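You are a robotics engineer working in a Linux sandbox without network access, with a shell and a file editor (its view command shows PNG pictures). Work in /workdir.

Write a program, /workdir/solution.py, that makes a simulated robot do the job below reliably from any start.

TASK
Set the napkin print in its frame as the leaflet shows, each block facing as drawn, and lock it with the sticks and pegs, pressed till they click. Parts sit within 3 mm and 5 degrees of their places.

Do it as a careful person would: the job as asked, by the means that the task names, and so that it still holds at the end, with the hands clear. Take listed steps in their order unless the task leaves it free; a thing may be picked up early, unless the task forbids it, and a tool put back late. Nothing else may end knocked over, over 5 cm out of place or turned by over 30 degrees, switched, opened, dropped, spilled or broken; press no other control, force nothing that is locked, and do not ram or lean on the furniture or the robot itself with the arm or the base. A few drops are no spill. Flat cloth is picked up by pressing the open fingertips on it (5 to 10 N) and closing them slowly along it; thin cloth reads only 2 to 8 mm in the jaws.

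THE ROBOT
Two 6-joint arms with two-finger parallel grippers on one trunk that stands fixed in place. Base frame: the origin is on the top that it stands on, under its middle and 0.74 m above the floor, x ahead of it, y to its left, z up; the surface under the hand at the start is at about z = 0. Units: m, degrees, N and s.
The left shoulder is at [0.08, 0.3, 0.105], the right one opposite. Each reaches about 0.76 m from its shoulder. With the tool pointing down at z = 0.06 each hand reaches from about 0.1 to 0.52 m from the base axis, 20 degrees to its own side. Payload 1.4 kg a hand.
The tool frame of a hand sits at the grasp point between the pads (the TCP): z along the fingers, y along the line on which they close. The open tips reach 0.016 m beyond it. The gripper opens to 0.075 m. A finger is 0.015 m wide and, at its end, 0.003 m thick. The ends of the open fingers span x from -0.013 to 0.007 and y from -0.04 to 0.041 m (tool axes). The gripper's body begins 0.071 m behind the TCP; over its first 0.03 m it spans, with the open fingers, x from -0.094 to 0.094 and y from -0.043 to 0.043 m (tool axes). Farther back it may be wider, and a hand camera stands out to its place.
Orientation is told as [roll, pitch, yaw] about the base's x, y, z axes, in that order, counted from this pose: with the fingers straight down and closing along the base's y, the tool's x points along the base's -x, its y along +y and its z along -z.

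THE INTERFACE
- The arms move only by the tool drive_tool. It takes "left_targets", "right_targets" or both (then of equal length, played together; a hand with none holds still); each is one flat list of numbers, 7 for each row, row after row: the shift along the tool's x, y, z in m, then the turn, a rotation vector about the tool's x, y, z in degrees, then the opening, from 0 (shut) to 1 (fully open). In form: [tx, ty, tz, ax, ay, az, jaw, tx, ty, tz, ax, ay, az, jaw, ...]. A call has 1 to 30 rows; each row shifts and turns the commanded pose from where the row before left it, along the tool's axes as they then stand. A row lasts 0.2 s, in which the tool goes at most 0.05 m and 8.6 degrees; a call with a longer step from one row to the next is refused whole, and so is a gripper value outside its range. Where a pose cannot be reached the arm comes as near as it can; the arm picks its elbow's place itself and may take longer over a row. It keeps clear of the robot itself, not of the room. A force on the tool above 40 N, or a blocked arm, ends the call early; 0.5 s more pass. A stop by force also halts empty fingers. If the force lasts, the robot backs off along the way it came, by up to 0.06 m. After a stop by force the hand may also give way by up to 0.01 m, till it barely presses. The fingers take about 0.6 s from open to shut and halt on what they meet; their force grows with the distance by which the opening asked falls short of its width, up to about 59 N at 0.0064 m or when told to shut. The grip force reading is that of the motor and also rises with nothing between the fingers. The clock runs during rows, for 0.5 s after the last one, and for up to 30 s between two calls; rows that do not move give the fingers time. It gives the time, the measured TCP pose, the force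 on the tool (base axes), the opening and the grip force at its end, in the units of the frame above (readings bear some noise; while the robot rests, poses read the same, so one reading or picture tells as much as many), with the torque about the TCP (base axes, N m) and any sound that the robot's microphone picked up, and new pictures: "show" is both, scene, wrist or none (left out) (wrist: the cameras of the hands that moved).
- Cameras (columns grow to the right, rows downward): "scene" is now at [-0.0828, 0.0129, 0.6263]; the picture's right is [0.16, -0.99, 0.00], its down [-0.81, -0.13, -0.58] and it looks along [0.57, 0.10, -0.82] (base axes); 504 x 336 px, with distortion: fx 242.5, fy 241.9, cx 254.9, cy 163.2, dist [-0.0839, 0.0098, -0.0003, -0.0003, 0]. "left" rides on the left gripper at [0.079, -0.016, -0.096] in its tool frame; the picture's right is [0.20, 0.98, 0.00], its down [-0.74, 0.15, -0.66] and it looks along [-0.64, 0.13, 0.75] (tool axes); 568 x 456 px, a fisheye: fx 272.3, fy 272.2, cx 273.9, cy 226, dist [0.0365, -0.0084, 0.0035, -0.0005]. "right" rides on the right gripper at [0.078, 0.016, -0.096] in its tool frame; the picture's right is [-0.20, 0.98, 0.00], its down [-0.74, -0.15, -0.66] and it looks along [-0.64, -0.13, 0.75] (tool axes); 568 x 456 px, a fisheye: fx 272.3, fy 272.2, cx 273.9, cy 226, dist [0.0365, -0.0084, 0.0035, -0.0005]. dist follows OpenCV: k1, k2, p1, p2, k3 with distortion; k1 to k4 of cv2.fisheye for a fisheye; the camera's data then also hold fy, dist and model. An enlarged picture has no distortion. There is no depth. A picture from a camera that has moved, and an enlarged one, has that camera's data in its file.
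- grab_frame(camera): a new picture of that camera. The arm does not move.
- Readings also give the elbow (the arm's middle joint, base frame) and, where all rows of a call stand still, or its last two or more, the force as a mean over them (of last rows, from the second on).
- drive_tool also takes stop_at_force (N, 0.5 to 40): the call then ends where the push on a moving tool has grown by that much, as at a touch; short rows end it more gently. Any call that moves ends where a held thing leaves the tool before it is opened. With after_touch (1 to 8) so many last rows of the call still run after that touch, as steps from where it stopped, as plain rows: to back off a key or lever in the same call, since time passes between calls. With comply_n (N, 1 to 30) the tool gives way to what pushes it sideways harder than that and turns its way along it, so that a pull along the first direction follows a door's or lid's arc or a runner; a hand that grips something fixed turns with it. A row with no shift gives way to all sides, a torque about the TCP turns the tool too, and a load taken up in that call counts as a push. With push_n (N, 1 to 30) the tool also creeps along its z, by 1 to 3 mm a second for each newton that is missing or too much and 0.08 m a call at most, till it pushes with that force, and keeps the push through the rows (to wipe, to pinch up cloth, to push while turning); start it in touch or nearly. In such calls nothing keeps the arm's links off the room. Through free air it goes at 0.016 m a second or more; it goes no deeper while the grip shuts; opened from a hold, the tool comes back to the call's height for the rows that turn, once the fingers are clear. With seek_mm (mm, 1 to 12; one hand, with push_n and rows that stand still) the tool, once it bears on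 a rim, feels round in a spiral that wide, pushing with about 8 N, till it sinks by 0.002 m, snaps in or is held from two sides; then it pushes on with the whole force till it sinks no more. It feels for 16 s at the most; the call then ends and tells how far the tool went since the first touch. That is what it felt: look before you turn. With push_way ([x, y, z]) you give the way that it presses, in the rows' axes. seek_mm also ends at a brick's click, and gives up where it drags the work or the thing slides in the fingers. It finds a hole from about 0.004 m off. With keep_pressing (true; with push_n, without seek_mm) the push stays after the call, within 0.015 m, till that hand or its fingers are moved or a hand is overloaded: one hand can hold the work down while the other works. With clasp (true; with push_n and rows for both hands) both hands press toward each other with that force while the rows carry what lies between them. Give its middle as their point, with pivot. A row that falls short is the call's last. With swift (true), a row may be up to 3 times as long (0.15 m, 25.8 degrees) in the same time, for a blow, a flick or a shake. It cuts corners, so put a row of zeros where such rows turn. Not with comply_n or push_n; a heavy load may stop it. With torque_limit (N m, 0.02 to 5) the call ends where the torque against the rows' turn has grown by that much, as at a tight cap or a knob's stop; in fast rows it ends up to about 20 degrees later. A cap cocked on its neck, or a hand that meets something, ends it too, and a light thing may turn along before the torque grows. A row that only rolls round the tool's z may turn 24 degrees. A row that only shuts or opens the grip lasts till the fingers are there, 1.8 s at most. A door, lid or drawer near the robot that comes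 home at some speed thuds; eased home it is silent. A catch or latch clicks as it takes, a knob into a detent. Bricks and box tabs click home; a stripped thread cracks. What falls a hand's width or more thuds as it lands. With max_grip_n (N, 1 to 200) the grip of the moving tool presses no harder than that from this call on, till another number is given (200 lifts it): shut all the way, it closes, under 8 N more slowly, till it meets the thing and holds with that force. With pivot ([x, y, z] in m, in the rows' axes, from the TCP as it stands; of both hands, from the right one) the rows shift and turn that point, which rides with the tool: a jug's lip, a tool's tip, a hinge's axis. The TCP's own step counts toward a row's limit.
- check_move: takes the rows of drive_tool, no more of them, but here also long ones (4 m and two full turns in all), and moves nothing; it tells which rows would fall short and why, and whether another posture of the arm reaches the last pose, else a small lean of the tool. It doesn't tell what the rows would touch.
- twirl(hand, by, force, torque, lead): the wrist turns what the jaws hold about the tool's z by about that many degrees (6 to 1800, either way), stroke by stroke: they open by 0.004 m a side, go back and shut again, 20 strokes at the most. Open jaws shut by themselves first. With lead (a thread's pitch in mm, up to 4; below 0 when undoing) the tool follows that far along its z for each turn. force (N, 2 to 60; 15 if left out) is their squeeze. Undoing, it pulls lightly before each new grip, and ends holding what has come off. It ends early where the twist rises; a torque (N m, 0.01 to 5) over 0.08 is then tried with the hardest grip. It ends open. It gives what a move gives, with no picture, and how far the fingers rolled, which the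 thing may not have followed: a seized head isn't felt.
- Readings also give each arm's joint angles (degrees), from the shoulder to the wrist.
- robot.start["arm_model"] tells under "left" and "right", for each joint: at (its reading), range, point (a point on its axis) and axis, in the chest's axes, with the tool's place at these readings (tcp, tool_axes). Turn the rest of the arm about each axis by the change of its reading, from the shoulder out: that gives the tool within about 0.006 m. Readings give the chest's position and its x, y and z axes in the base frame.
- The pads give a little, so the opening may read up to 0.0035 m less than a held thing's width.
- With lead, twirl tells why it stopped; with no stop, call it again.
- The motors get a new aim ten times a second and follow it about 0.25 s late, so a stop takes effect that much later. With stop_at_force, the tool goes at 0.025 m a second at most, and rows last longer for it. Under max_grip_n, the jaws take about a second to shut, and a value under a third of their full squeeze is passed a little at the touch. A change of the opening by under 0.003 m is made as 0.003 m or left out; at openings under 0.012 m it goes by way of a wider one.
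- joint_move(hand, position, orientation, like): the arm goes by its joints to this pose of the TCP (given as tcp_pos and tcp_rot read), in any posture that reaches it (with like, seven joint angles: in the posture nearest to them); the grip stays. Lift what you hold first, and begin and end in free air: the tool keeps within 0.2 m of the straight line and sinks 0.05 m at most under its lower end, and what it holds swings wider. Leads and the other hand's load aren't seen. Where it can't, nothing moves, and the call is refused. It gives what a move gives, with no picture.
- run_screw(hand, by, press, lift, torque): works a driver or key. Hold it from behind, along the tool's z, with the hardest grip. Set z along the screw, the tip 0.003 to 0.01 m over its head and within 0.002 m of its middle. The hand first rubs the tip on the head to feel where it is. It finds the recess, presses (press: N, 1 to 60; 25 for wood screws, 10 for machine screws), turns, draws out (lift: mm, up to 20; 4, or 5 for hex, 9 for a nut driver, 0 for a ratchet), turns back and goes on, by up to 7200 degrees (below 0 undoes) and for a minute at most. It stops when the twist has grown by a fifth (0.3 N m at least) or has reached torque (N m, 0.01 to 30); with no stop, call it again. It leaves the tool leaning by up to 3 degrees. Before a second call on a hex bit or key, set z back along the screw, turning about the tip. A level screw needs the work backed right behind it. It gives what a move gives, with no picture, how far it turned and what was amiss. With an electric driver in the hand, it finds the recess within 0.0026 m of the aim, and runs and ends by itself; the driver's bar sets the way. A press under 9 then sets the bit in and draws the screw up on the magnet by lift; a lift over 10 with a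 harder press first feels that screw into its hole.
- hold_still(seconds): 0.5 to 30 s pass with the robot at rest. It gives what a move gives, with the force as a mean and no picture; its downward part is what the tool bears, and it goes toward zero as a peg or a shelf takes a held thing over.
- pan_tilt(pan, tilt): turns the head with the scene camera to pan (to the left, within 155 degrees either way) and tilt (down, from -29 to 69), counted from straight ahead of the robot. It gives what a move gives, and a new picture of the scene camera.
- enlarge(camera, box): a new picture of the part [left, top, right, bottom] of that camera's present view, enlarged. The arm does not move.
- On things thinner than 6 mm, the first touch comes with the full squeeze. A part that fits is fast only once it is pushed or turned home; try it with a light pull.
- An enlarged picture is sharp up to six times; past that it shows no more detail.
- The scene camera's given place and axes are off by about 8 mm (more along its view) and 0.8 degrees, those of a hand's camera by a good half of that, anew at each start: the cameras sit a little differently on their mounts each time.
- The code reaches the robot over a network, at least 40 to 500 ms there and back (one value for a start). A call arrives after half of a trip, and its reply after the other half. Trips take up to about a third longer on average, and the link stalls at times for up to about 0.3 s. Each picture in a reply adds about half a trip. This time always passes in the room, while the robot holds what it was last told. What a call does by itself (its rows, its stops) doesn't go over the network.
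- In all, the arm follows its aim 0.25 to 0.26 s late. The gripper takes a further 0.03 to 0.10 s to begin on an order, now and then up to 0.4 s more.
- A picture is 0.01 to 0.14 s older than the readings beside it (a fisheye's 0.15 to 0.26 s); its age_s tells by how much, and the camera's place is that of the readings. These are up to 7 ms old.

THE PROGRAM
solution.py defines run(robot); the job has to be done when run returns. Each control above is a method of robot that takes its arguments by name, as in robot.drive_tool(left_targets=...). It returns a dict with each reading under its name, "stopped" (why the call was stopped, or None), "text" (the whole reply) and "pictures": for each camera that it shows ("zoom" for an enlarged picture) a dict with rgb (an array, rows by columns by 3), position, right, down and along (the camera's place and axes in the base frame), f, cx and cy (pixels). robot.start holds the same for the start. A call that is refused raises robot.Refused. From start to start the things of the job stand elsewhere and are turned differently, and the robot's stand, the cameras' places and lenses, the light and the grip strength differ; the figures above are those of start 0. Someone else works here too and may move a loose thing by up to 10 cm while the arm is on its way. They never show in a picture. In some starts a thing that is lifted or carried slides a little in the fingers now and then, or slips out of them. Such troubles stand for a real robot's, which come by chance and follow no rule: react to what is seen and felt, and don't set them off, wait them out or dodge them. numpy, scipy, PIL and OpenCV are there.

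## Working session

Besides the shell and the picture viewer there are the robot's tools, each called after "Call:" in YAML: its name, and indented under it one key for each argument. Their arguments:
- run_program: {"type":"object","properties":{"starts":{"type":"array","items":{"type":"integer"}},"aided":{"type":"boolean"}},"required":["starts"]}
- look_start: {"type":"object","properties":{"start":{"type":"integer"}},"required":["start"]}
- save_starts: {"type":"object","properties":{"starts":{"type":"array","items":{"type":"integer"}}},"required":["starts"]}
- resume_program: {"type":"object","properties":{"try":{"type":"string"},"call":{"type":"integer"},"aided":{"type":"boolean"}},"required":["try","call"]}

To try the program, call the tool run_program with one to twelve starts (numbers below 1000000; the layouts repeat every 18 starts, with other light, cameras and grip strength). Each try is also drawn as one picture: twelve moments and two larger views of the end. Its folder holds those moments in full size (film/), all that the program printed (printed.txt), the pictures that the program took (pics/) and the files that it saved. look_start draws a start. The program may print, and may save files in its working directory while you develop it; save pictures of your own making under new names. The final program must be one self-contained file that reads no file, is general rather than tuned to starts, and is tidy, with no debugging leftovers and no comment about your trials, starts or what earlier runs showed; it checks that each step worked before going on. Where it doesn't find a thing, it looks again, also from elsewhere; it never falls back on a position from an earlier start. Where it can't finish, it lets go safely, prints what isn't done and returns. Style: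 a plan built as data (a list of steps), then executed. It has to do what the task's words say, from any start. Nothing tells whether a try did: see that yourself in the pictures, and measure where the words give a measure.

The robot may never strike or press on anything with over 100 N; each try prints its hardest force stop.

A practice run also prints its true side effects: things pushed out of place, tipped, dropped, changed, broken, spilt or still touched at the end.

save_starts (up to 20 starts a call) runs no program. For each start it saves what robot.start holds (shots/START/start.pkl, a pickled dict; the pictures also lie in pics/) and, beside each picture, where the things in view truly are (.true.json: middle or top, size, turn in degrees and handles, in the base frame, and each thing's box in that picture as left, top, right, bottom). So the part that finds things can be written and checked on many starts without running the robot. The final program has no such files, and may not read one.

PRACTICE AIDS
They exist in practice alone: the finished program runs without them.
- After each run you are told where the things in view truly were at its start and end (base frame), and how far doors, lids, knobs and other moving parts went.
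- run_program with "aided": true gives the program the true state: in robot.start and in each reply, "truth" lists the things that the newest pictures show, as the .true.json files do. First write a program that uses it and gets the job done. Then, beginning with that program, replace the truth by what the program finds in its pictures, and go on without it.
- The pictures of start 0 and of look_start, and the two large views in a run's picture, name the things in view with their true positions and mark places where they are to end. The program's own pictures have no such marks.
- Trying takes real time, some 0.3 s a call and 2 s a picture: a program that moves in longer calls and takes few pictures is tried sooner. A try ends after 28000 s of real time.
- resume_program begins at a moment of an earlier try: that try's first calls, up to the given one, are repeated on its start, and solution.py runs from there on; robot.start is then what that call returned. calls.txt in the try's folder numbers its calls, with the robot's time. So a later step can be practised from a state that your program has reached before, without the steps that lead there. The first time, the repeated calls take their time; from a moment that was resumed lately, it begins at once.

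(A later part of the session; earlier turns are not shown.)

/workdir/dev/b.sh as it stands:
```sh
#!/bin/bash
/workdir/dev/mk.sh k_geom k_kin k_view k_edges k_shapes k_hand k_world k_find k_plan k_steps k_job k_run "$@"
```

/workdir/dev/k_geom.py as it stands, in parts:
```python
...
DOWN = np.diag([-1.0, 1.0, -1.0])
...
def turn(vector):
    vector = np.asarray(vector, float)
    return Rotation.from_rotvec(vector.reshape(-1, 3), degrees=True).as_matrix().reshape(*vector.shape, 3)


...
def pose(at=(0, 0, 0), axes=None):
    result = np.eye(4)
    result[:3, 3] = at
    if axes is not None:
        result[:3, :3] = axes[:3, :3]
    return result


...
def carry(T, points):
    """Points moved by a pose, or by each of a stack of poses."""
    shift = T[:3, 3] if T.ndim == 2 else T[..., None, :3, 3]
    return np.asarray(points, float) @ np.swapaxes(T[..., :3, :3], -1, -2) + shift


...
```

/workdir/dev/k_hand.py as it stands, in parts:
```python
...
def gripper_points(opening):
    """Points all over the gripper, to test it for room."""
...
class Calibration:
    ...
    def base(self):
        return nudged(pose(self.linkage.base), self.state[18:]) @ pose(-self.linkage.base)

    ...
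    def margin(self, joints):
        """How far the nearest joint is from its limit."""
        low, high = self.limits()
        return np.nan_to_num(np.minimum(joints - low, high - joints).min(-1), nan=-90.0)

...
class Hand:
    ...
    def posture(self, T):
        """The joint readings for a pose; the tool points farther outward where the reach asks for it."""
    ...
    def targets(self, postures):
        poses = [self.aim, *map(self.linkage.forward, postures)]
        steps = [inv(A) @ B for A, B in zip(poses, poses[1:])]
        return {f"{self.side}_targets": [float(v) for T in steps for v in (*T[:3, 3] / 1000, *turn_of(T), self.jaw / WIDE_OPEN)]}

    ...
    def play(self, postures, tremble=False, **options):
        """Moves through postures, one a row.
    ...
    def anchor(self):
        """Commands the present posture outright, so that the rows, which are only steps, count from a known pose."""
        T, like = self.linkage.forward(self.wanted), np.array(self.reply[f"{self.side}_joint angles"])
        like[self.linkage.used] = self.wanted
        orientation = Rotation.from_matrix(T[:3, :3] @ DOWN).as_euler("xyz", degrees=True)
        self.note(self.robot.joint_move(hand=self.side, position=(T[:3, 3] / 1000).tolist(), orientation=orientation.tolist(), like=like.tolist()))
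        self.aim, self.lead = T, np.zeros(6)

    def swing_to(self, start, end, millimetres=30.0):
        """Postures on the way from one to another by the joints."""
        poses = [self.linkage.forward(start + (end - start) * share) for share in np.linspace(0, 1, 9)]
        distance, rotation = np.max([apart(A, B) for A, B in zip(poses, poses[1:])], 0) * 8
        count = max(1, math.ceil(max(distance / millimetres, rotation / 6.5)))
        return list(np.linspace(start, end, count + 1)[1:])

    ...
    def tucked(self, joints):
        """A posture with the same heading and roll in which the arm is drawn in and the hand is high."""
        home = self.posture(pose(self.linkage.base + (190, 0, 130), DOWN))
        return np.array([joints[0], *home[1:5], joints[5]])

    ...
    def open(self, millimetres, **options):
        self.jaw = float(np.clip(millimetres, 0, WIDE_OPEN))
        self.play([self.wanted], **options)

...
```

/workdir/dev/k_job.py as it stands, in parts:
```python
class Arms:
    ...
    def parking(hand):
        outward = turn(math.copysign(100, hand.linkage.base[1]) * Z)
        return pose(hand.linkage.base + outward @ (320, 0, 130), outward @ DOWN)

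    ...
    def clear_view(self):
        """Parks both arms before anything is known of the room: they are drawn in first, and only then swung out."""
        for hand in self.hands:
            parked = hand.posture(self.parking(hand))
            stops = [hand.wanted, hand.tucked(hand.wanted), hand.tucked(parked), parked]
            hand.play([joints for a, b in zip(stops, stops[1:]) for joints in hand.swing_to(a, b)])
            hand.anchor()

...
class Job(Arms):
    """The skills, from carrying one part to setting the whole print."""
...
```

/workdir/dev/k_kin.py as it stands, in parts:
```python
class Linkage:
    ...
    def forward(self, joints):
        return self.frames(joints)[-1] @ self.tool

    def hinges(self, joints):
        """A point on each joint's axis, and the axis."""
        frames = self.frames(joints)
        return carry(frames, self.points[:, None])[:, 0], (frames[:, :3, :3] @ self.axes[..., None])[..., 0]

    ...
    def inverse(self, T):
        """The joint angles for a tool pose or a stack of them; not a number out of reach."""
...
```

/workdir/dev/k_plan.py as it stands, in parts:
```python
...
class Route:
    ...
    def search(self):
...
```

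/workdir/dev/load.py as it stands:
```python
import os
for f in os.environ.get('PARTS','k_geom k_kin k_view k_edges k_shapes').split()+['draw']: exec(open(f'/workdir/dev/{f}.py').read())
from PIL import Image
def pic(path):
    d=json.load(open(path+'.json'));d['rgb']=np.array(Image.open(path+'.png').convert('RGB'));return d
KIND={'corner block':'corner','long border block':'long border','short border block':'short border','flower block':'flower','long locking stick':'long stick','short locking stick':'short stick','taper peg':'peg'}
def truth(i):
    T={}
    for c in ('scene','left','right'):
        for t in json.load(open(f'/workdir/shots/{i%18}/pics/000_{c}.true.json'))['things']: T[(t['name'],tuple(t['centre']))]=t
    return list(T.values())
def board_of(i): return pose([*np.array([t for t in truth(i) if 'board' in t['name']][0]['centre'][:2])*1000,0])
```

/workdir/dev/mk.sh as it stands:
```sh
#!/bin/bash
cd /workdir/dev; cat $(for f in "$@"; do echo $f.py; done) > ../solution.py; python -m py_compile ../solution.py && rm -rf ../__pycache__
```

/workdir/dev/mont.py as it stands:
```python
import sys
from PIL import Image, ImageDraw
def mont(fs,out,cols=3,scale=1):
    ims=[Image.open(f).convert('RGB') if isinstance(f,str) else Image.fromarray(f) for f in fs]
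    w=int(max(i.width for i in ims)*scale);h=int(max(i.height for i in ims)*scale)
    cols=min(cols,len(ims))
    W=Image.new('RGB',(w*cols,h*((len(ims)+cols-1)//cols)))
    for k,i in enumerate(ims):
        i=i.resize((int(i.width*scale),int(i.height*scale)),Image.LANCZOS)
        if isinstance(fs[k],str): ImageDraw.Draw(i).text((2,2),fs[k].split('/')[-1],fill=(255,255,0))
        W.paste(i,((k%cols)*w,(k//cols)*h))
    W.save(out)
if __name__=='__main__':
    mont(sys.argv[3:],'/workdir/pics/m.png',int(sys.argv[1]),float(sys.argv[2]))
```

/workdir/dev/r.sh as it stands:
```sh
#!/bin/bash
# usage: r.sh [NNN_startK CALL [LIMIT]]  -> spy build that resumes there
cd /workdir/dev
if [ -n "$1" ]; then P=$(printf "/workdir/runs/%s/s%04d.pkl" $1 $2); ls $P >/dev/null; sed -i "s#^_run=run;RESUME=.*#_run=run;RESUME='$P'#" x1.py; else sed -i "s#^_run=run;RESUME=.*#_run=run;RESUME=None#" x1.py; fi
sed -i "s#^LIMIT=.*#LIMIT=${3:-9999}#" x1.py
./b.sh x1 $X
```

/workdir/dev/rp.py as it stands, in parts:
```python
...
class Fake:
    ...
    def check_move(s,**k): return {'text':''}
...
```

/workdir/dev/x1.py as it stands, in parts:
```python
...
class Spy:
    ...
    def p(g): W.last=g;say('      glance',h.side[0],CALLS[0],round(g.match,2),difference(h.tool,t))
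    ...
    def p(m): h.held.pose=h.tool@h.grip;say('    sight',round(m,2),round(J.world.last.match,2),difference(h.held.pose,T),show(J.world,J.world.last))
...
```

```bash
cd /workdir; sed -n '/call 359/,/SURVEY 403/p' runs/031_start206/log.txt | grep -v NEW | cut -c1-420; ls runs/031_start206/ runs/031_start206/film; python dev/mont.py 2 0.7 runs/031_start206/v00[345].jpg runs/031_start206/v009.jpg
```

```text
FETCH near right corner call 359 t 695.6 cpu 39
  pick corner left cost 10.3 at [103.8 183.4  11.8] lean 15 15 tip 7.4 to [ -55.  -165.    11.8] stage
      glance l 363 0.76 [-0.   0.2  0.2 -0.1 -0.1 -0.1]
    examine corner 0.78 [ 0.1  0.9 -0.   0.   0.   1.5]  v003
    anchor left 365 [-3.   2.3 -1.9  0.9  0.8  0. ] -> [-1.8  1.3 -0.7  0.4  0.3 -0.3]
    anchor left 367 [-3.2  2.5 -0.7  0.8  0.8  0. ] -> [-1.   1.3 -0.   0.4  0.4 -0.1]
    anchor left 369 [-2.6  2.  -0.8  0.7  0.7 -0.1] -> [-1.5  0.7 -0.5  0.5  0.4 -0.3]
    anchor left 371 [-2.6  2.7 -1.1  0.8  0.7 -0.1] -> [-0.9  1.1 -0.5  0.4  0.4 -0.2]
      glance l 372 0.69 [-0.3  0.3  0.1  0.1  0.  -0.1]
    examine corner 0.78 [-0.  -0.2 -0.  -0.  -0.  -0.8]  v004
    anchor left 374 [-2.7  2.2 -1.5  0.7  0.6  0.1] -> [-1.3  1.8 -0.9  0.5  0.4  0.3]
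      glance l 386 0.87 [ 1.3  0.1 -0.5  0.1  0.1  0.1]
    grip 0.81 [-2.6 -0.  -1.3 -0.1  0.4  0.1] w 22.6 v005
   settle off 387 [ 5.8 -6.3 19.4 -2.3 -1.8 -0.5] q [ 86.4  32.9  80.8  60.4 108.7 -95. ] want [ 86.6  34.6  81.8  60.3 107.1 -94.3] time: 770.7 left_tcp_pos: [0.1823, -0.1313, 0.0671] left_tcp_rot: [4.5, 19.1, -179.7] left_force: [0.1, 1.0, -0.5] left_ft_torque: [-0.01, -0.06, -0.01] left_width: 0.0226 left_gripper_force: 59.7 left_joint angles: [86.4, 32.9, 0.0, 80.8, 60.3, 108.8, -95.0] left_elbow: [0.07, 0.1369, 
   !! fetch Trouble('something is in the way of the left hand')
    anchor left 394 [  5.5  -3.3 -17.5  -2.4  -1.8  -0.4] -> [ 1.1  0.9 -2.7 -0.1 -0.4 -0. ]
SURVEY 403 missing {} placed 8 v006
runs/031_start206/:
calls.txt
film
film.png
log.txt
pics
printed.txt
s0299.pkl
s0300.pkl
s0301.pkl
s0325.pkl
s0326.pkl
s0327.pkl
s0328.pkl
s0349.pkl
s0350.pkl
s0351.pkl
s0352.pkl
s0353.pkl
s0354.pkl
s0355.pkl
s0356.pkl
s0357.pkl
s0358.pkl
s0359.pkl
s0403.pkl
s0404.pkl
s0405.pkl
s0409.pkl
s0411.pkl
solution.py
v001.jpg
v002.jpg
v003.jpg
v004.jpg
v005.jpg
v006.jpg
v007.jpg
v008.jpg
v009.jpg

runs/031_start206/film:
00_0s.png
01_60s.png
02_92s.png
03_146s.png
04_186s.png
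05_237s.png
06_299s.png
07_376s.png
08_467s.png
09_647s.png
10_734s.png
11_843s.png
```

View /workdir/pics/m.png

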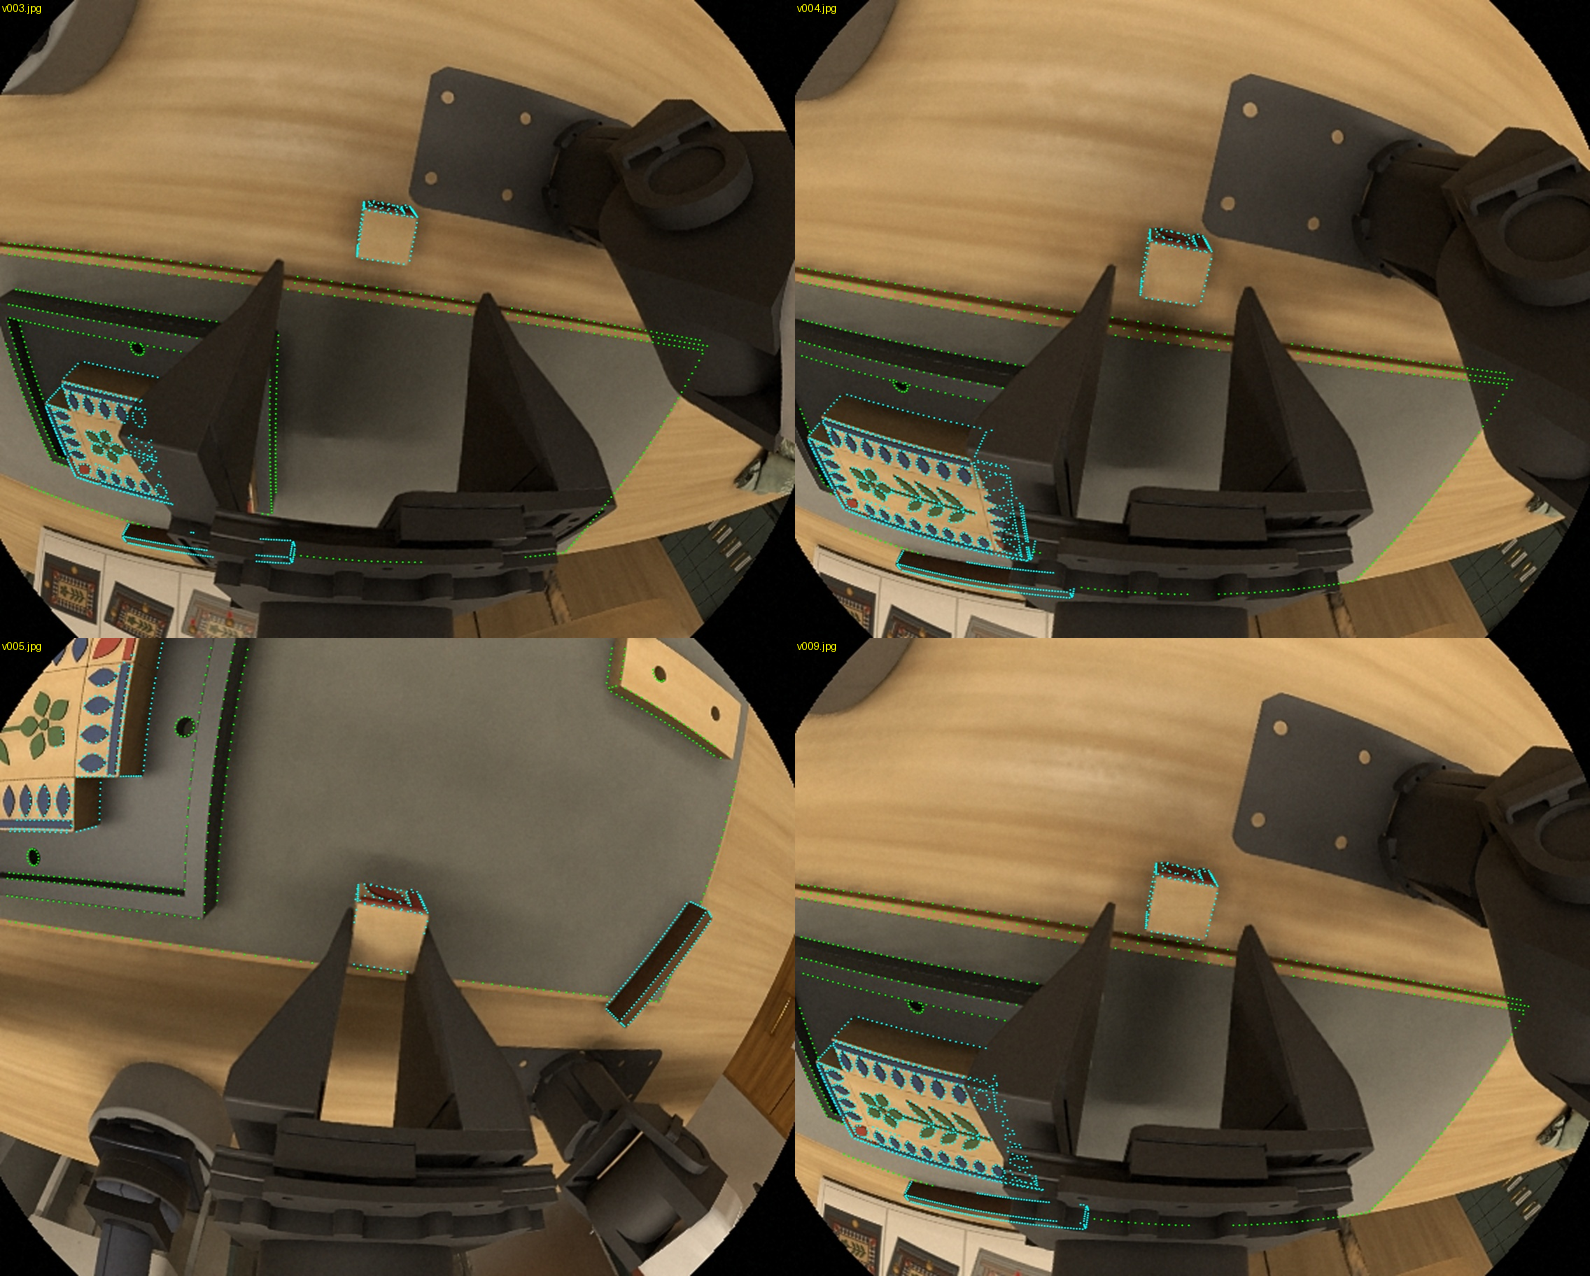

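```bash
cd /workdir; cat > dev/x6.py <<'EOF'

def run(robot):
    J=Job(robot);J.clear_view();out=[];rs=np.random.RandomState(1)
    for h,count in zip(J.hands,(500,250)):
        s=np.sign(h.linkage.base[1]);home=h.posture(pose(h.linkage.base+turn(-s*30*Z)@(230,0,130),turn(-s*30*Z)@DOWN))
        def go(w): h.play(h.swing_to(h.wanted,h.tucked(h.wanted))+h.swing_to(h.tucked(h.wanted),h.tucked(w))+h.swing_to(h.tucked(w),w));h.anchor()
        go(home);n=0
        while n<count:
            R=turn(rs.uniform(0,55)*turn(rs.uniform(0,360)*Z)@X)@turn(rs.uniform(0,360)*Z)@DOWN;z=rs.uniform(20,90)
            if rs.rand()<.55:
                u=turn(s*rs.uniform(-85,40)*Z)@X;P=[pose(h.linkage.base+u*r+z*Z,R) for r in 225-8*np.arange(22)];kind='own'
            else:
                y=-s*rs.uniform(-200,330);P=[pose((x,y,z),R) for x in 290-10*np.arange(22)];kind='cross'
            q=h.linkage.inverse(np.array(P));ok=np.logical_and.accumulate(h.calibration.margin(q)>3)
            if ok.sum()<12 or np.abs(np.diff(q[ok],axis=0)).max()>40: continue
            q=q[ok];h.jaw=float(rs.choice([0,36,75]));mid=h.tucked(q[0])
            way=list(np.linspace(h.wanted,mid,5)[1:])+list(np.linspace(mid,q[0],5)[1:])+list(q[1:])
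            try: text=robot.check_move(**h.targets(way))['text']
            except robot.Refused as e: text='REFUSED '+str(e)
            out.append((h.side,kind,h.jaw,q,text));n+=1
        h.jaw=75.;go(h.posture(J.parking(h)))
    pickle.dump(dict(out=out,start={k:v for k,v in robot.start.items()},park=[h.wanted for h in J.hands]),open('cm.pkl','wb'))
EOF
X=x6 dev/r.sh "" "" 900
```

```text
(no output)
```

Call:
run_program:
  starts: [206]

```text
start 206: the program ran to its end; ended at 130 s after 762 calls; force stops 0; side effects: none; picture: runs/032_start206/film.png
truly, at the start (base frame, m): corner block middle [0.133, 0.166, 0.018], turned 120.0 degrees; corner block middle [0.289, 0.266, 0.021], turned -109.0 degrees; corner block middle [0.118, 0.3, 0.012], turned -123.0 degrees; corner block middle [0.229, 0.215, 0.021], turned 118.0 degrees; long border block middle [0.385, 0.216, 0.021], turned 174.0 degrees; long border block middle [0.286, 0.411, 0.021], turned 79.0 degrees; short border block middle [0.235, -0.095, 0.021], turned 33.0 degrees; short border block middle [0.374, -0.159, 0.021], turned 49.0 degrees; flower block middle [0.227, -0.194, 0.021], turned -44.0 degrees; long locking stick middle [0.397, 0.077, 0.018], turned -79.0 degrees; short locking stick middle [0.177, -0.315, 0.018], turned -25.0 degrees; taper peg middle [0.379, -0.232, 0.022], turned -13.0 degrees; taper peg middle [0.436, -0.281, 0.008], turned 63.0 degrees; printing parts board middle [0.275, 0.05, 0.011], turned -90.0 degrees; printing frame middle [0.24, 0.05, 0.019], turned -90.0 degrees; printing leaflet middle [0.587, 0.042, 0.133], turned -84.0 degrees
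truly, at the end (base frame, m): corner block middle [0.133, 0.166, 0.018], turned 120.0 degrees; corner block middle [0.289, 0.266, 0.021], turned -109.0 degrees; corner block middle [0.118, 0.3, 0.012], turned -123.0 degrees; corner block middle [0.229, 0.215, 0.021], turned 118.0 degrees; long border block middle [0.385, 0.216, 0.021], turned 174.0 degrees; long border block middle [0.286, 0.411, 0.021], turned 79.0 degrees; short border block middle [0.235, -0.095, 0.021], turned 33.0 degrees; short border block middle [0.374, -0.159, 0.021], turned 49.0 degrees; flower block middle [0.227, -0.194, 0.021], turned -44.0 degrees; long locking stick middle [0.397, 0.077, 0.018], turned -79.0 degrees; short locking stick middle [0.177, -0.315, 0.018], turned -25.0 degrees; taper peg middle [0.379, -0.232, 0.022], turned -13.0 degrees; taper peg middle [0.436, -0.281, 0.008], turned 63.0 degrees
```

```bash
cd /workdir; cat > /tmp/a.py <<'EOF'
import pickle,re,collections
d=pickle.load(open('runs/032_start206/cm.pkl','rb'))
for o in d['out'][:6]: print(o[:3],len(o[3]),o[4][:600]);print()
print(collections.Counter((o[0],o[1],re.sub(r'[\d.]+','N',o[4])[:110]) for o in d['out']).most_common(25))
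EOF
python /tmp/a.py
```

```text
('left', 'own', 0.0) 21 left hand would fall short: row 17, 18, 19, 20, 21, 22, 23, 24, 25, 26, 27, 28 (row 17: the arm would meet the robot's body; short by 0.007 m and 0.0 degrees; no clear posture reaches the last pose from here)

('left', 'own', 0.0) 22 left hand would fall short: row 14, 15, 16, 17, 18, 19, 20, 21, 22, 23, 24, 25, 26, 27, 28, 29 (row 14: the arm would meet the robot's body; short by 0.008 m and 0.0 degrees; no clear posture reaches the last pose from here)

('left', 'own', 36.0) 22 left hand would fall short: row 21, 22, 23, 24, 25, 26, 27, 28, 29 (row 21: the arm would meet the robot's body; short by 0.005 m and 0.0 degrees; no clear posture reaches the last pose from here)

('left', 'own', 36.0) 19 left hand would fall short: row 19, 20, 21, 22, 23, 24, 25, 26 (row 19: the arm would meet the robot's body; short by 0.008 m and 0.0 degrees; no clear posture reaches the last pose from here)

('left', 'cross', 0.0) 22 left hand would fall short: row 19, 20, 21, 22, 23, 24, 25, 26, 27, 28, 29 (row 19: the arm would meet the robot's body; short by 0.011 m and 0.0 degrees; no clear posture reaches the last pose from here)

('left', 'own', 75.0) 22 left hand would fall short: row 18, 19, 20, 21, 22, 23, 24, 25, 26, 27, 28, 29 (row 18: the arm would meet the robot's body; short by 0.005 m and 0.0 degrees; no clear posture reaches the last pose from here)

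[(('left', 'cross', 'every row is in reach'), 71), (('left', 'own', "left hand would fall short: row N, N, N, N, N, N, N, N, N, N (row N: the arm would meet the robot's body; shor"), 41), (('left', 'own', "left hand would fall short: row N, N, N, N, N, N, N, N, N (row N: the arm would meet the robot's body; short b"), 37), (('left', 'own', "left hand would fall short: row N, N, N, N, N, N, N (row N: the arm would meet the robot's body; short by N m "), 33), (('right', 'cross', 'every row is in reach'), 29), (('left', 'own', "left hand would fall short: row N, N, N, N, N, N, N, N, N, N, N (row N: the arm would meet the robot's body; s"), 27), (('left', 'own', "left hand would fall short: row N, N, N, N, N (row N: the arm would meet the robot's body; short by N m and N "), 26), (('left', 'own', "left hand would fall short: row N, N, N, N, N, N, N, N, N, N, N, N (row N: the arm would meet the robot's body"), 25), (('left', 'own', "left hand would fall short: row N, N, N, N, N, N, N, N (row N: the arm would meet the robot's body; short by N"), 25), (('right', 'own', "right hand would fall short: row N, N, N, N, N, N, N, N, N, N (row N: the arm would meet the robot's body; sho"), 24), (('right', 'own', "right hand would fall short: row N, N, N, N, N, N, N (row N: the arm would meet the robot's body; short by N m"), 24), (('left', 'own', "left hand would fall short: row N, N, N, N, N, N (row N: the arm would meet the robot's body; short by N m and"), 22), (('left', 'own', "left hand would fall short: row N, N, N, N, N, N, N, N, N, N, N, N, N (row N: the arm would meet the robot's b"), 21), (('right', 'own', "right hand would fall short: row N, N, N, N, N, N (row N: the arm would meet the robot's body; short by N m an"), 19), (('left', 'own', "left hand would fall short: row N,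 N, N, N (row N: the arm would meet the robot's body; short by N m and N deg"), 17), (('right', 'own', "right hand would fall short: row N, N, N, N, N, N, N, N, N (row N: the arm would meet the robot's body; short "), 16), (('left', 'own', 'left hand would fall short: row N, N, N, N, N, N, N, N, N, N, N, N, N, N, N (row N: the arm would meet the rob'), 15), (('right', 'own', "right hand would fall short: row N, N, N, N, N, N, N, N, N, N, N, N (row N: the arm would meet the robot's bod"), 14), (('left', 'own', "left hand would fall short: row N, N (row N: the arm would meet the robot's body; short by N m and N degrees; "), 13), (('right', 'own', "right hand would fall short: row N, N, N, N, N, N, N, N (row N: the arm would meet the robot's body; short by "), 11), (('left', 'cross', "left hand would fall short: row N (row N: the arm would meet the robot's body; short by N m and N degrees; no "), 10), (('left', 'own', "left hand would fall short: row N, N, N, N, N, N, N, N, N, N, N, N, N, N (row N: the arm would meet the robot'"), 10), (('left', 'cross', "left hand would fall short: row N, N (row N: the arm would meet the robot's body; short by N m and N degrees; "), 9), (('right', 'own', "right hand would fall short: row N, N, N, N, N, N, N, N, N, N, N (row N: the arm would meet the robot's body; "), 9), (('right', 'own', "right hand would fall short: row N, N, N, N, N, N, N, N, N, N, N, N, N (row N: the arm would meet the robot's "), 9)]
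```

```bash
cd /workdir; cat > /tmp/cmload.py <<'EOF'
exec(open('/workdir/dev/rp.py').read())
import re
d=pickle.load(open('runs/032_start206/cm.pkl','rb'));J=Job(Fake(d['start']));H={h.side:h for h in J.hands}
S=[];FREE=[]
for side,kind,jaw,q,text in d['out']:
    m=re.search(r"\(row (\d+): (.*?); short by ([\d.]+) m",text)
    if not m:
        if 'every row' in text: FREE.append((side,kind,jaw,q[-1]))
        continue
    k=int(m[1])-8;s=float(m[3])*1000
    if k<2 or 'meet' not in m[2]: continue
    t=k-s/(8 if kind=='own' else 10);t=max(t,0);i=int(t);i=min(i,len(q)-2)
    S.append((side,kind,jaw,q[i]+(t-i)*(q[i+1]-q[i]),m[2],s))
def seg(P,a,b):
    t=np.clip((P-a)@(b-a)/((b-a)@(b-a)),0,1);return np.linalg.norm(P-a-t[...,None]*(b-a),axis=-1)
EOF
cat > /tmp/a.py <<'EOF'
exec(open('/tmp/cmload.py').read())
print(collections.Counter((s[0],s[1],s[4]) for s in S),len(FREE),np.percentile([s[5] for s in S],[5,50,95]))
rows=[]
for side,kind,jaw,q,why,s in S:
    L=H[side].linkage;T=L.forward(q);pts,_=L.hinges(q);G=gripper_points(int(jaw));P=carry(T,G);wr=carry(T,L.wrist)
    db=seg(P,L.base,L.base+105*Z);du=seg(P,pts[1],pts[2]);dt=seg(P,0*Z,700*Z);ob=L.base*[1,-1,1];do=seg(P,ob,ob+105*Z)
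    fore=np.linspace(pts[2],pts[3],10)
    rows.append((kind=='own','other' in why,db.min(),du.min(),dt.min(),do.min(),seg(wr,pts[1],pts[2]),seg(wr,0*Z,700*Z),seg(fore,0*Z,700*Z).min(),q[2],*G[db.argmin()],*G[du.argmin()]))
R=np.array(rows,float)
print(R[R[:,0]==1][:40,2:].round())
print(R[R[:,0]==0][:40,1:10].round())
EOF
python /tmp/a.py
```

```text
Counter({('left', 'own', "the arm would meet the robot's body"): 339, ('right', 'own', "the arm would meet the robot's body"): 161, ('left', 'cross', "the arm would meet the robot's body"): 69, ('right', 'cross', "the arm would meet the robot's body"): 44, ('left', 'cross', 'the arm would meet the other arm'): 3, ('right', 'cross', 'the arm would meet the other arm'): 1}) 106 [ 3.8  7.  11. ]
[[ 106.   86.  106.  409.  160.  179.  188.  145.    6.   43.  -97.    6.   43.  -97.]
 [  68.   50.  265.  528.  199.  334.  304.  137.   95.  -13.  -88.   95.  -13.  -88.]
 [  88.   70.  177.  441.  153.  247.  246.  145.    6.  -43.  -71.    6.  -43.  -71.]
 [  60.   47.  263.  535.  119.  362.  268.  156.   12.   56. -150.    6.   43. -124.]
 [  70.   45.  313.  592.  200.  426.  282.  132.   95.  -13.  -88.   95.  -40.  -88.]
 [  70.   39.  125.  401.  178.  183.  182.  135.    6.  -49.  -20.   95.  -40.  -88.]
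 [  90.   71.  148.  421.  183.  241.  241.  138.   95.   40.  -88.   65.   40.  -88.]
 [  86.   68.   84.  375.  150.  157.  151.  147.  -94.  -43.  -71.  -94.  -43.  -71.]
 [  89.   33.  206.  473.  171.  375.  314.  138.   65.   40.  -88.   95.   40. -130.]
 [  89.   35.  288.  561.  192.  409.  314.  130.    6.    3.   17.   95.  -13.  -88.]
 [  67.   50.  134.  380.  105.  302.  298.  162.  -25.   56. -150.  -25.   56. -150.]
 [  59.   39.  304.  521.  182.  405.  289.  145.   95.  -40. -130.   95.  -40. -130.]
 [  69.   48.  222.  442.  201.  282.  276.  134.   95.  -13.  -88.   95.  -13.  -88.]
 [  45.   42.  228.  476.  132.  313.  302.  160.   95.  -40. -130.   65.  -40. -130.]
 [  58.   37.  342.  629.  196.  464.  269.  135.   95.  -40.  -88.   95.  -40.  -88.]
 [  89.   70.  158.  406.  158.  295.  290.  142.  -14.   40.  -49.  -34.   40.  -49.]
 [  47.   30.  207.  472.  130.  322.  306.  151.   65.  -40.  -88.   36.  -40. -102.]
 [  45.   34.  154.  427.   88.  312.  305.  164.  -25.   56. -150.  -25.   56. -150.]
 [ 132.  110.  143.  380.  191.  304.  285.  131.  -27.   43.  -71.  -27.   43.  -71.]
 [  57.   42.  176.  448.  120.  305.  301.  155.   12.  -56. -150.   12.  -56. -150.]
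 [  84.   66.  273.  533.  172.  353.  301.  136.    6.  -40.  -49.    6.  -37.  -40.]
 [   3.   12.  152.  429.  108.  304.  300.  158.   65.   40. -130.   65.   40. -130.]
 [  59.   46.  257.  501.  161.  326.  304.  143.   65.  -40.  -88.   65.  -40.  -88.]
 [  65.   63.  312.  541.  129.  402.  249.  153.  -76.   60.  -49.  -61.   43.  -97.]
 [  28.   20.  166.  426.   89.  244.  285.  165.   12.  -56. -150.   12.  -56. -150.]
 [  61.   31.  263.  515.  190.  410.  303.  133.   95.  -40.  -88.   95.  -40.  -88.]
 [  81.   67.  320.  581.  163.  436.  287.  139.    6.  -21.   17.  -14.  -40.  -49.]
 [  69.   56.  247.  516.  159.  371.  267.  144.   65.   40.  -88.   36.   40.  -88.]
 [  89.   70.  206.  461.  164.  349.  305.  141.    6.   40.  -49.  -14.   40.  -49.]
 [  88.   67.  136.  407.  175.  194.  193.  137.   65.  -40.  -88.   65.  -40.  -88.]
 [  39.   13.  215.  486.  153.  334.  304.  144.   95.   40.  -88.   65.   40.  -88.]
 [  88.   70.  284.  548.  161.  427.  248.  143.    6.   43.  -71.    6.   43.  -71.]
 [  17.   10.  247.  528.  131.  384.  189.  152.   65.   40. -102.   65.   40. -116.]
 [  85.   65.  287.  529.  175.  360.  306.  137.    6.  -40.  -49.    6.  -40.  -49.]
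 [  63.   63.  351.  609.  138.  450.  261.  148.  -96.   60.  -49.  -76.   60.  -49.]
 [  83.   10.  332.  597.  168.  492.  356.  137.   65.   40.  -88.   95.   40.  -88.]
 [  90.  105.   49.  340.  163.  149.  128.  146.  -96.  -60.  -49.  -63.  -56. -150.]
 [  66.   53.  133.  407.  113.  291.  293.  157.  -63.   56. -150.  -61.   43.  -97.]
 [  39.   19.  331.  604.  172.  483.  277.  144.   95.   40. -102.   95.   40. -102.]
 [  88.   71.  220.  462.  142.  283.  282.  149.  -94.  -43.  -71.  -94.  -43.  -97.]]
[[  0. 210. 178.   1. 202. 270.  49.  63. 135.]
 [  0.  90.  74. 153. 409. 167. 291. 289. 139.]
 [  0.  60.  39. 164. 392. 198. 230. 230. 135.]
 [  0.  87.  71. 154. 459. 173. 273. 273. 138.]
 [  0.  88.  62. 164. 430. 177. 303. 290. 139.]
 [  0. 233. 184.   7. 224. 254.  62.  56. 103.]
 [  0. 180. 136.  23. 220. 269.  86.  85. 107.]
 [  0. 345. 162. 125.  88. 262. 201.  86.  55.]
 [  0.  60.  46. 104. 374. 101. 268. 279. 166.]
 [  0. 314. 225.  44.  83. 316. 139.  83.  99.]
 [  0. 274. 169.  43. 138. 266. 106.  50.  86.]
 [  0. 110. 105.  48. 306. 209. 181. 181. 123.]
 [  0.  41.  27. 191. 467.  88. 352. 283. 163.]
 [  0. 402. 221. 168.  56. 316. 253. 130.  74.]
 [  0. 185. 103.   7. 243. 233.  35.  31. 115.]
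 [  0. 361. 235.  93.  70. 318. 189. 106.  91.]
 [  0.  72.  54. 170. 454. 159. 323. 305. 144.]
 [  0. 147. 114.  12. 264. 250. 105. 105. 114.]
 [  0.  92.  72. 122. 375. 154. 265. 264. 145.]
 [  0.  67.  55. 199. 451. 156. 358. 305. 143.]
 [  0. 321. 242.  68.  73. 322. 154. 104. 107.]
 [  0. 231. 154.  69. 176. 272. 148. 112.  91.]
 [  0. 189. 162.  34. 231. 264. 113. 112. 113.]
 [  0. 177. 155.   3. 216. 268.  72.  76. 124.]
 [  1. 415. 209. 119.  52. 306. 218.  65.  62.]
 [  0. 194. 150.  32. 247. 239.  89. 112. 135.]
 [  0. 178. 125.  10. 207. 262.  77.  69. 107.]
 [  0. 353. 186.  95.  81. 286. 216. 106.  64.]
 [  0. 366. 222. 124.  69. 314. 206. 117.  85.]
 [  0. 395. 188. 104.  60. 285. 176.  76.  71.]
 [  0. 132. 114.   2. 243. 237.  44.  39. 120.]
 [  0. 105.  85. 123. 391. 158. 214. 219. 146.]
 [  0. 124. 106.   5. 324. 197.  88.  56. 128.]
 [  0.  50.  39. 125. 397. 138. 248. 255. 153.]
 [  0. 261. 200.  14. 251. 268. 126. 121. 108.]
 [  0.  65.  48.  87. 386. 159. 226. 233. 141.]
 [  0.  77.  60. 117. 417. 150. 219. 228. 146.]
 [  0.  41.  39.  98. 375. 143. 171. 197. 158.]
 [  0.  52.  27. 184. 458. 144. 321. 302. 149.]
 [  0. 374. 239.  85.  61. 318. 186.  94.  90.]]
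```

```bash
cd /workdir; cat > /tmp/a.py <<'EOF'
exec(open('/tmp/cmload.py').read())
from scipy.optimize import least_squares
D=[]
for side,kind,jaw,q,why,s in S+[(a,b,c,e,'free',0) for a,b,c,e in FREE]:
    L=H[side].linkage;T=L.forward(q);pts,_=L.hinges(q)
    D.append((T,pts,L.base,jaw,carry(T,L.wrist),why=='free',q))
T,PT,B,JAW,WR,FR,Q=[np.array(x) for x in zip(*D)]
print(H['left'].linkage.wrist)
def segs(P,a,b):
    a,b=a[:,None],b[:,None];t=np.clip(((P-a)*(b-a)).sum(-1)/((b-a)**2).sum(-1),0,1);return np.linalg.norm(P-a-t[...,None]*(b-a),axis=-1)
def hand(p):
    out=[]
    for z,x0,x1,y in ((17,-6,6,None),(-49,-94,6,43),(-71,-94,6,43),(-100,-94,6,43),(-150,p[0],p[1],p[2]),(-190,p[3],p[4],p[5])):
        for x in (x0,(x0+x1)/2,x1):
            for s in (1,0,-1): out.append(np.c_[np.full(len(T),x),s*(JAW/2 if y is None else np.full(len(T),y)),np.full(len(T),z)])
    G=np.stack(out,1);return np.einsum('nij,nkj->nki',T[:,:3,:3],G)+T[:,None,:3,3]
def parts(p):
    P=hand(p);O=B*[1,-1,1];zero=0*B
    fore=np.stack([PT[:,2]+(PT[:,3]-PT[:,2])*t for t in np.linspace(0,1,6)],1);wr=np.stack([PT[:,3],(PT[:,3]+WR)/2,WR],1)
    return np.array([segs(P,B,B+p[6]*Z).min(1)-p[7],segs(P,PT[:,1],PT[:,2]).min(1)-p[8],segs(P,zero,zero+700*Z).min(1)-p[9],
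      segs(fore,zero,zero+700*Z).min(1)-p[10],segs(wr,zero,zero+700*Z).min(1)-p[11],segs(P,O,O+p[6]*Z).min(1)-p[7]])
def f(p):
    d=parts(p).min(0);return np.where(FR,np.minimum(d,0),d)
r=least_squares(f,[-70,-10,30,-70,-10,30,100,88,60,50,60,60],loss='soft_l1',f_scale=2);print(r.x);e=f(r.x);P=parts(r.x);w=P.argmin(0)
for k in range(6): m=(w==k)&~FR;print(k,m.sum(),np.percentile(e[m],[0,5,25,50,75,95,100]) if m.any() else '')
print('free',np.sort(e[FR])[:10])
for i in np.argsort(-np.abs(e))[:20]: print(e[i].round(),w[i],FR[i],T[i,:3,3].round(),(T[i,:3,2]*100).round(),Q[i].round(),JAW[i],P[:,i].round())
EOF
python /tmp/a.py
```

```text
[ -44.1    0.  -166.3]
[-15.1 -19.7 -16.3 -54.5 184.3 -81.3  84.9  83.4  33.8  27.3 -65.4  14.7]
0 384 [-49.5 -27.1  -8.9   0.5   6.8  21.7  39.7]
1 148 [-28.  -20.2  -8.    0.    8.5  29.4  41.8]
2 65 [-22.  -14.7  -4.4   2.6  11.3  24.7  34.2]
3 0 
4 0 
5 20 [-33.9 -32.6 -13.4  -6.5   0.9  17.1  19.7]
free [-29.1 -28.4 -21.9 -20.4 -19.2 -17.9 -13.5 -12.9  -9.3  -8.6]
-49.0 0 False [ 91. 111.  62.] [ 38. -70. -60.] [126. -44. 162.  31. 136. -30.] 75.0 [-49.  -1.  48. 300. 189. 297.]
-49.0 0 False [ 130. -131.   30.] [ 10.  75. -65.] [ 20. -45. 170.  27.  47.  46.] 0.0 [-49.   7. 144. 369. 289. 339.]
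42.0 1 False [188. 242.  65.] [-19. -58. -79.] [ -5.  -7. 133.  72.  56. -41.] 75.0 [ 50.  42. 238. 368. 395. 433.]
42.0 1 False [199. 288.  39.] [  3. -80. -60.] [-34.  10. 134.  71.  47. -50.] 36.0 [ 48.  42. 299. 421. 469. 495.]
-41.0 0 False [ 98. 132.  27.] [  3. -78. -63.] [ 32. -57. 171.  32.  50.  25.] 0.0 [-41. -14. 125. 358. 272. 337.]
40.0 0 False [120. 166.  56.] [-56.   6. -83.] [ 33.   4. 131.  76.  75.  65.] 0.0 [ 40.  69.  82. 351. 289. 254.]
40.0 1 False [ 104. -135.   53.] [-64.  41. -66.] [ 39.   1. 134.  65.  44. -39.] 75.0 [ 50.  40. 109. 336. 266. 293.]
-38.0 0 False [254. 351.  52.] [ 62.  42. -66.] [ 20. -41. 160.  27. 127. -25.] 0.0 [-38.   2. 211. 367. 290. 412.]
-38.0 0 False [ 140. -265.   34.] [-63.  47. -62.] [-17.  21. 135.  74.  75.  18.] 75.0 [-38.  -9. 244. 441. 434. 450.]
-37.0 0 False [129. 297.  25.] [-51. -22. -83.] [-18.   5. 140.  69.  87.  21.] 36.0 [-37.   0. 205. 394. 418. 431.]
-36.0 0 False [ 244. -184.   22.] [ 48.  60. -64.] [  9. -38. 165.  11.  59.  -0.] 0.0 [-36.  -6. 223. 371. 307. 415.]
-36.0 0 False [192. 246.  62.] [ 69. -38. -62.] [-39. -66. 162.  59.  43.   9.] 75.0 [-36. -12. 119. 260. 314. 378.]
36.0 1 False [195. 227.  35.] [-31. -75. -59.] [-10.  16. 131.  69.  47. -35.] 0.0 [ 62.  36. 256. 416. 431. 447.]
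34.0 0 False [ 90. 156.  68.] [  -2.   -1. -100.] [ 88. -20. 134.  66.  89. -37.] 75.0 [ 34.  40.  60. 205. 124. 273.]
-34.0 0 False [103. 226.  36.] [-49. -19. -85.] [ 15.  -5. 144.  67.  72.  11.] 75.0 [-34.   5. 169. 371. 325. 404.]
34.0 2 False [ 93. 124.  29.] [  -0.    0. -100.] [  93.  -20.  143.   57.   90. -100.] 75.0 [ 39.  66.  34. 209. 129. 281.]
-34.0 5 False [ 165. -251.   46.] [  6. -62. -78.] [ 83.  35.  90.  16.  89. -97.] 0.0 [293. 236.  97. 161. 133. -34.]
-34.0 0 False [259. 286.  41.] [ 74.  14. -66.] [ 31. -47. 163.  24. 120. -12.] 36.0 [-34. -15. 179. 354. 273. 389.]
-34.0 0 False [244. 410.  73.] [ 44.  65. -61.] [ -2. -39. 154.  28. 130.   3.] 75.0 [-34.  20. 193. 364. 328. 430.]
33.0 2 False [ 82. 151.  61.] [  7.  13. -99.] [ 95. -10. 131.  67.  93. -36.] 75.0 [ 35.  34.  33. 160.  80. 261.]
```

```bash
cd /workdir; wc -l dev/k_*.py; cat dev/r.sh; cat dev/b.sh; cat dev/lg.sh
```

```text
   224 dev/k_edges.py
   188 dev/k_find.py
    97 dev/k_geom.py
   303 dev/k_hand.py
   528 dev/k_job.py
    72 dev/k_kin.py
   180 dev/k_plan.py
    15 dev/k_run.py
   192 dev/k_shapes.py
    37 dev/k_steps.py
    58 dev/k_view.py
   237 dev/k_world.py
  2131 total
#!/bin/bash
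# usage: r.sh [NNN_startK CALL [LIMIT]]  -> spy build that resumes there
cd /workdir/dev
if [ -n "$1" ]; then P=$(printf "/workdir/runs/%s/s%04d.pkl" $1 $2); ls $P >/dev/null; sed -i "s#^_run=run;RESUME=.*#_run=run;RESUME='$P'#" x1.py; else sed -i "s#^_run=run;RESUME=.*#_run=run;RESUME=None#" x1.py; fi
sed -i "s#^LIMIT=.*#LIMIT=${3:-9999}#" x1.py
./b.sh x1 $X
#!/bin/bash
/workdir/dev/mk.sh k_geom k_kin k_view k_edges k_shapes k_hand k_world k_find k_plan k_steps k_job k_run "$@"
#!/bin/bash
grep -v "glance\|grip 0\|fingers\|!! \|bear\|misfit\|moved${2:+\\|$2}" /workdir/runs/$1/log.txt | cut -c1-190
```

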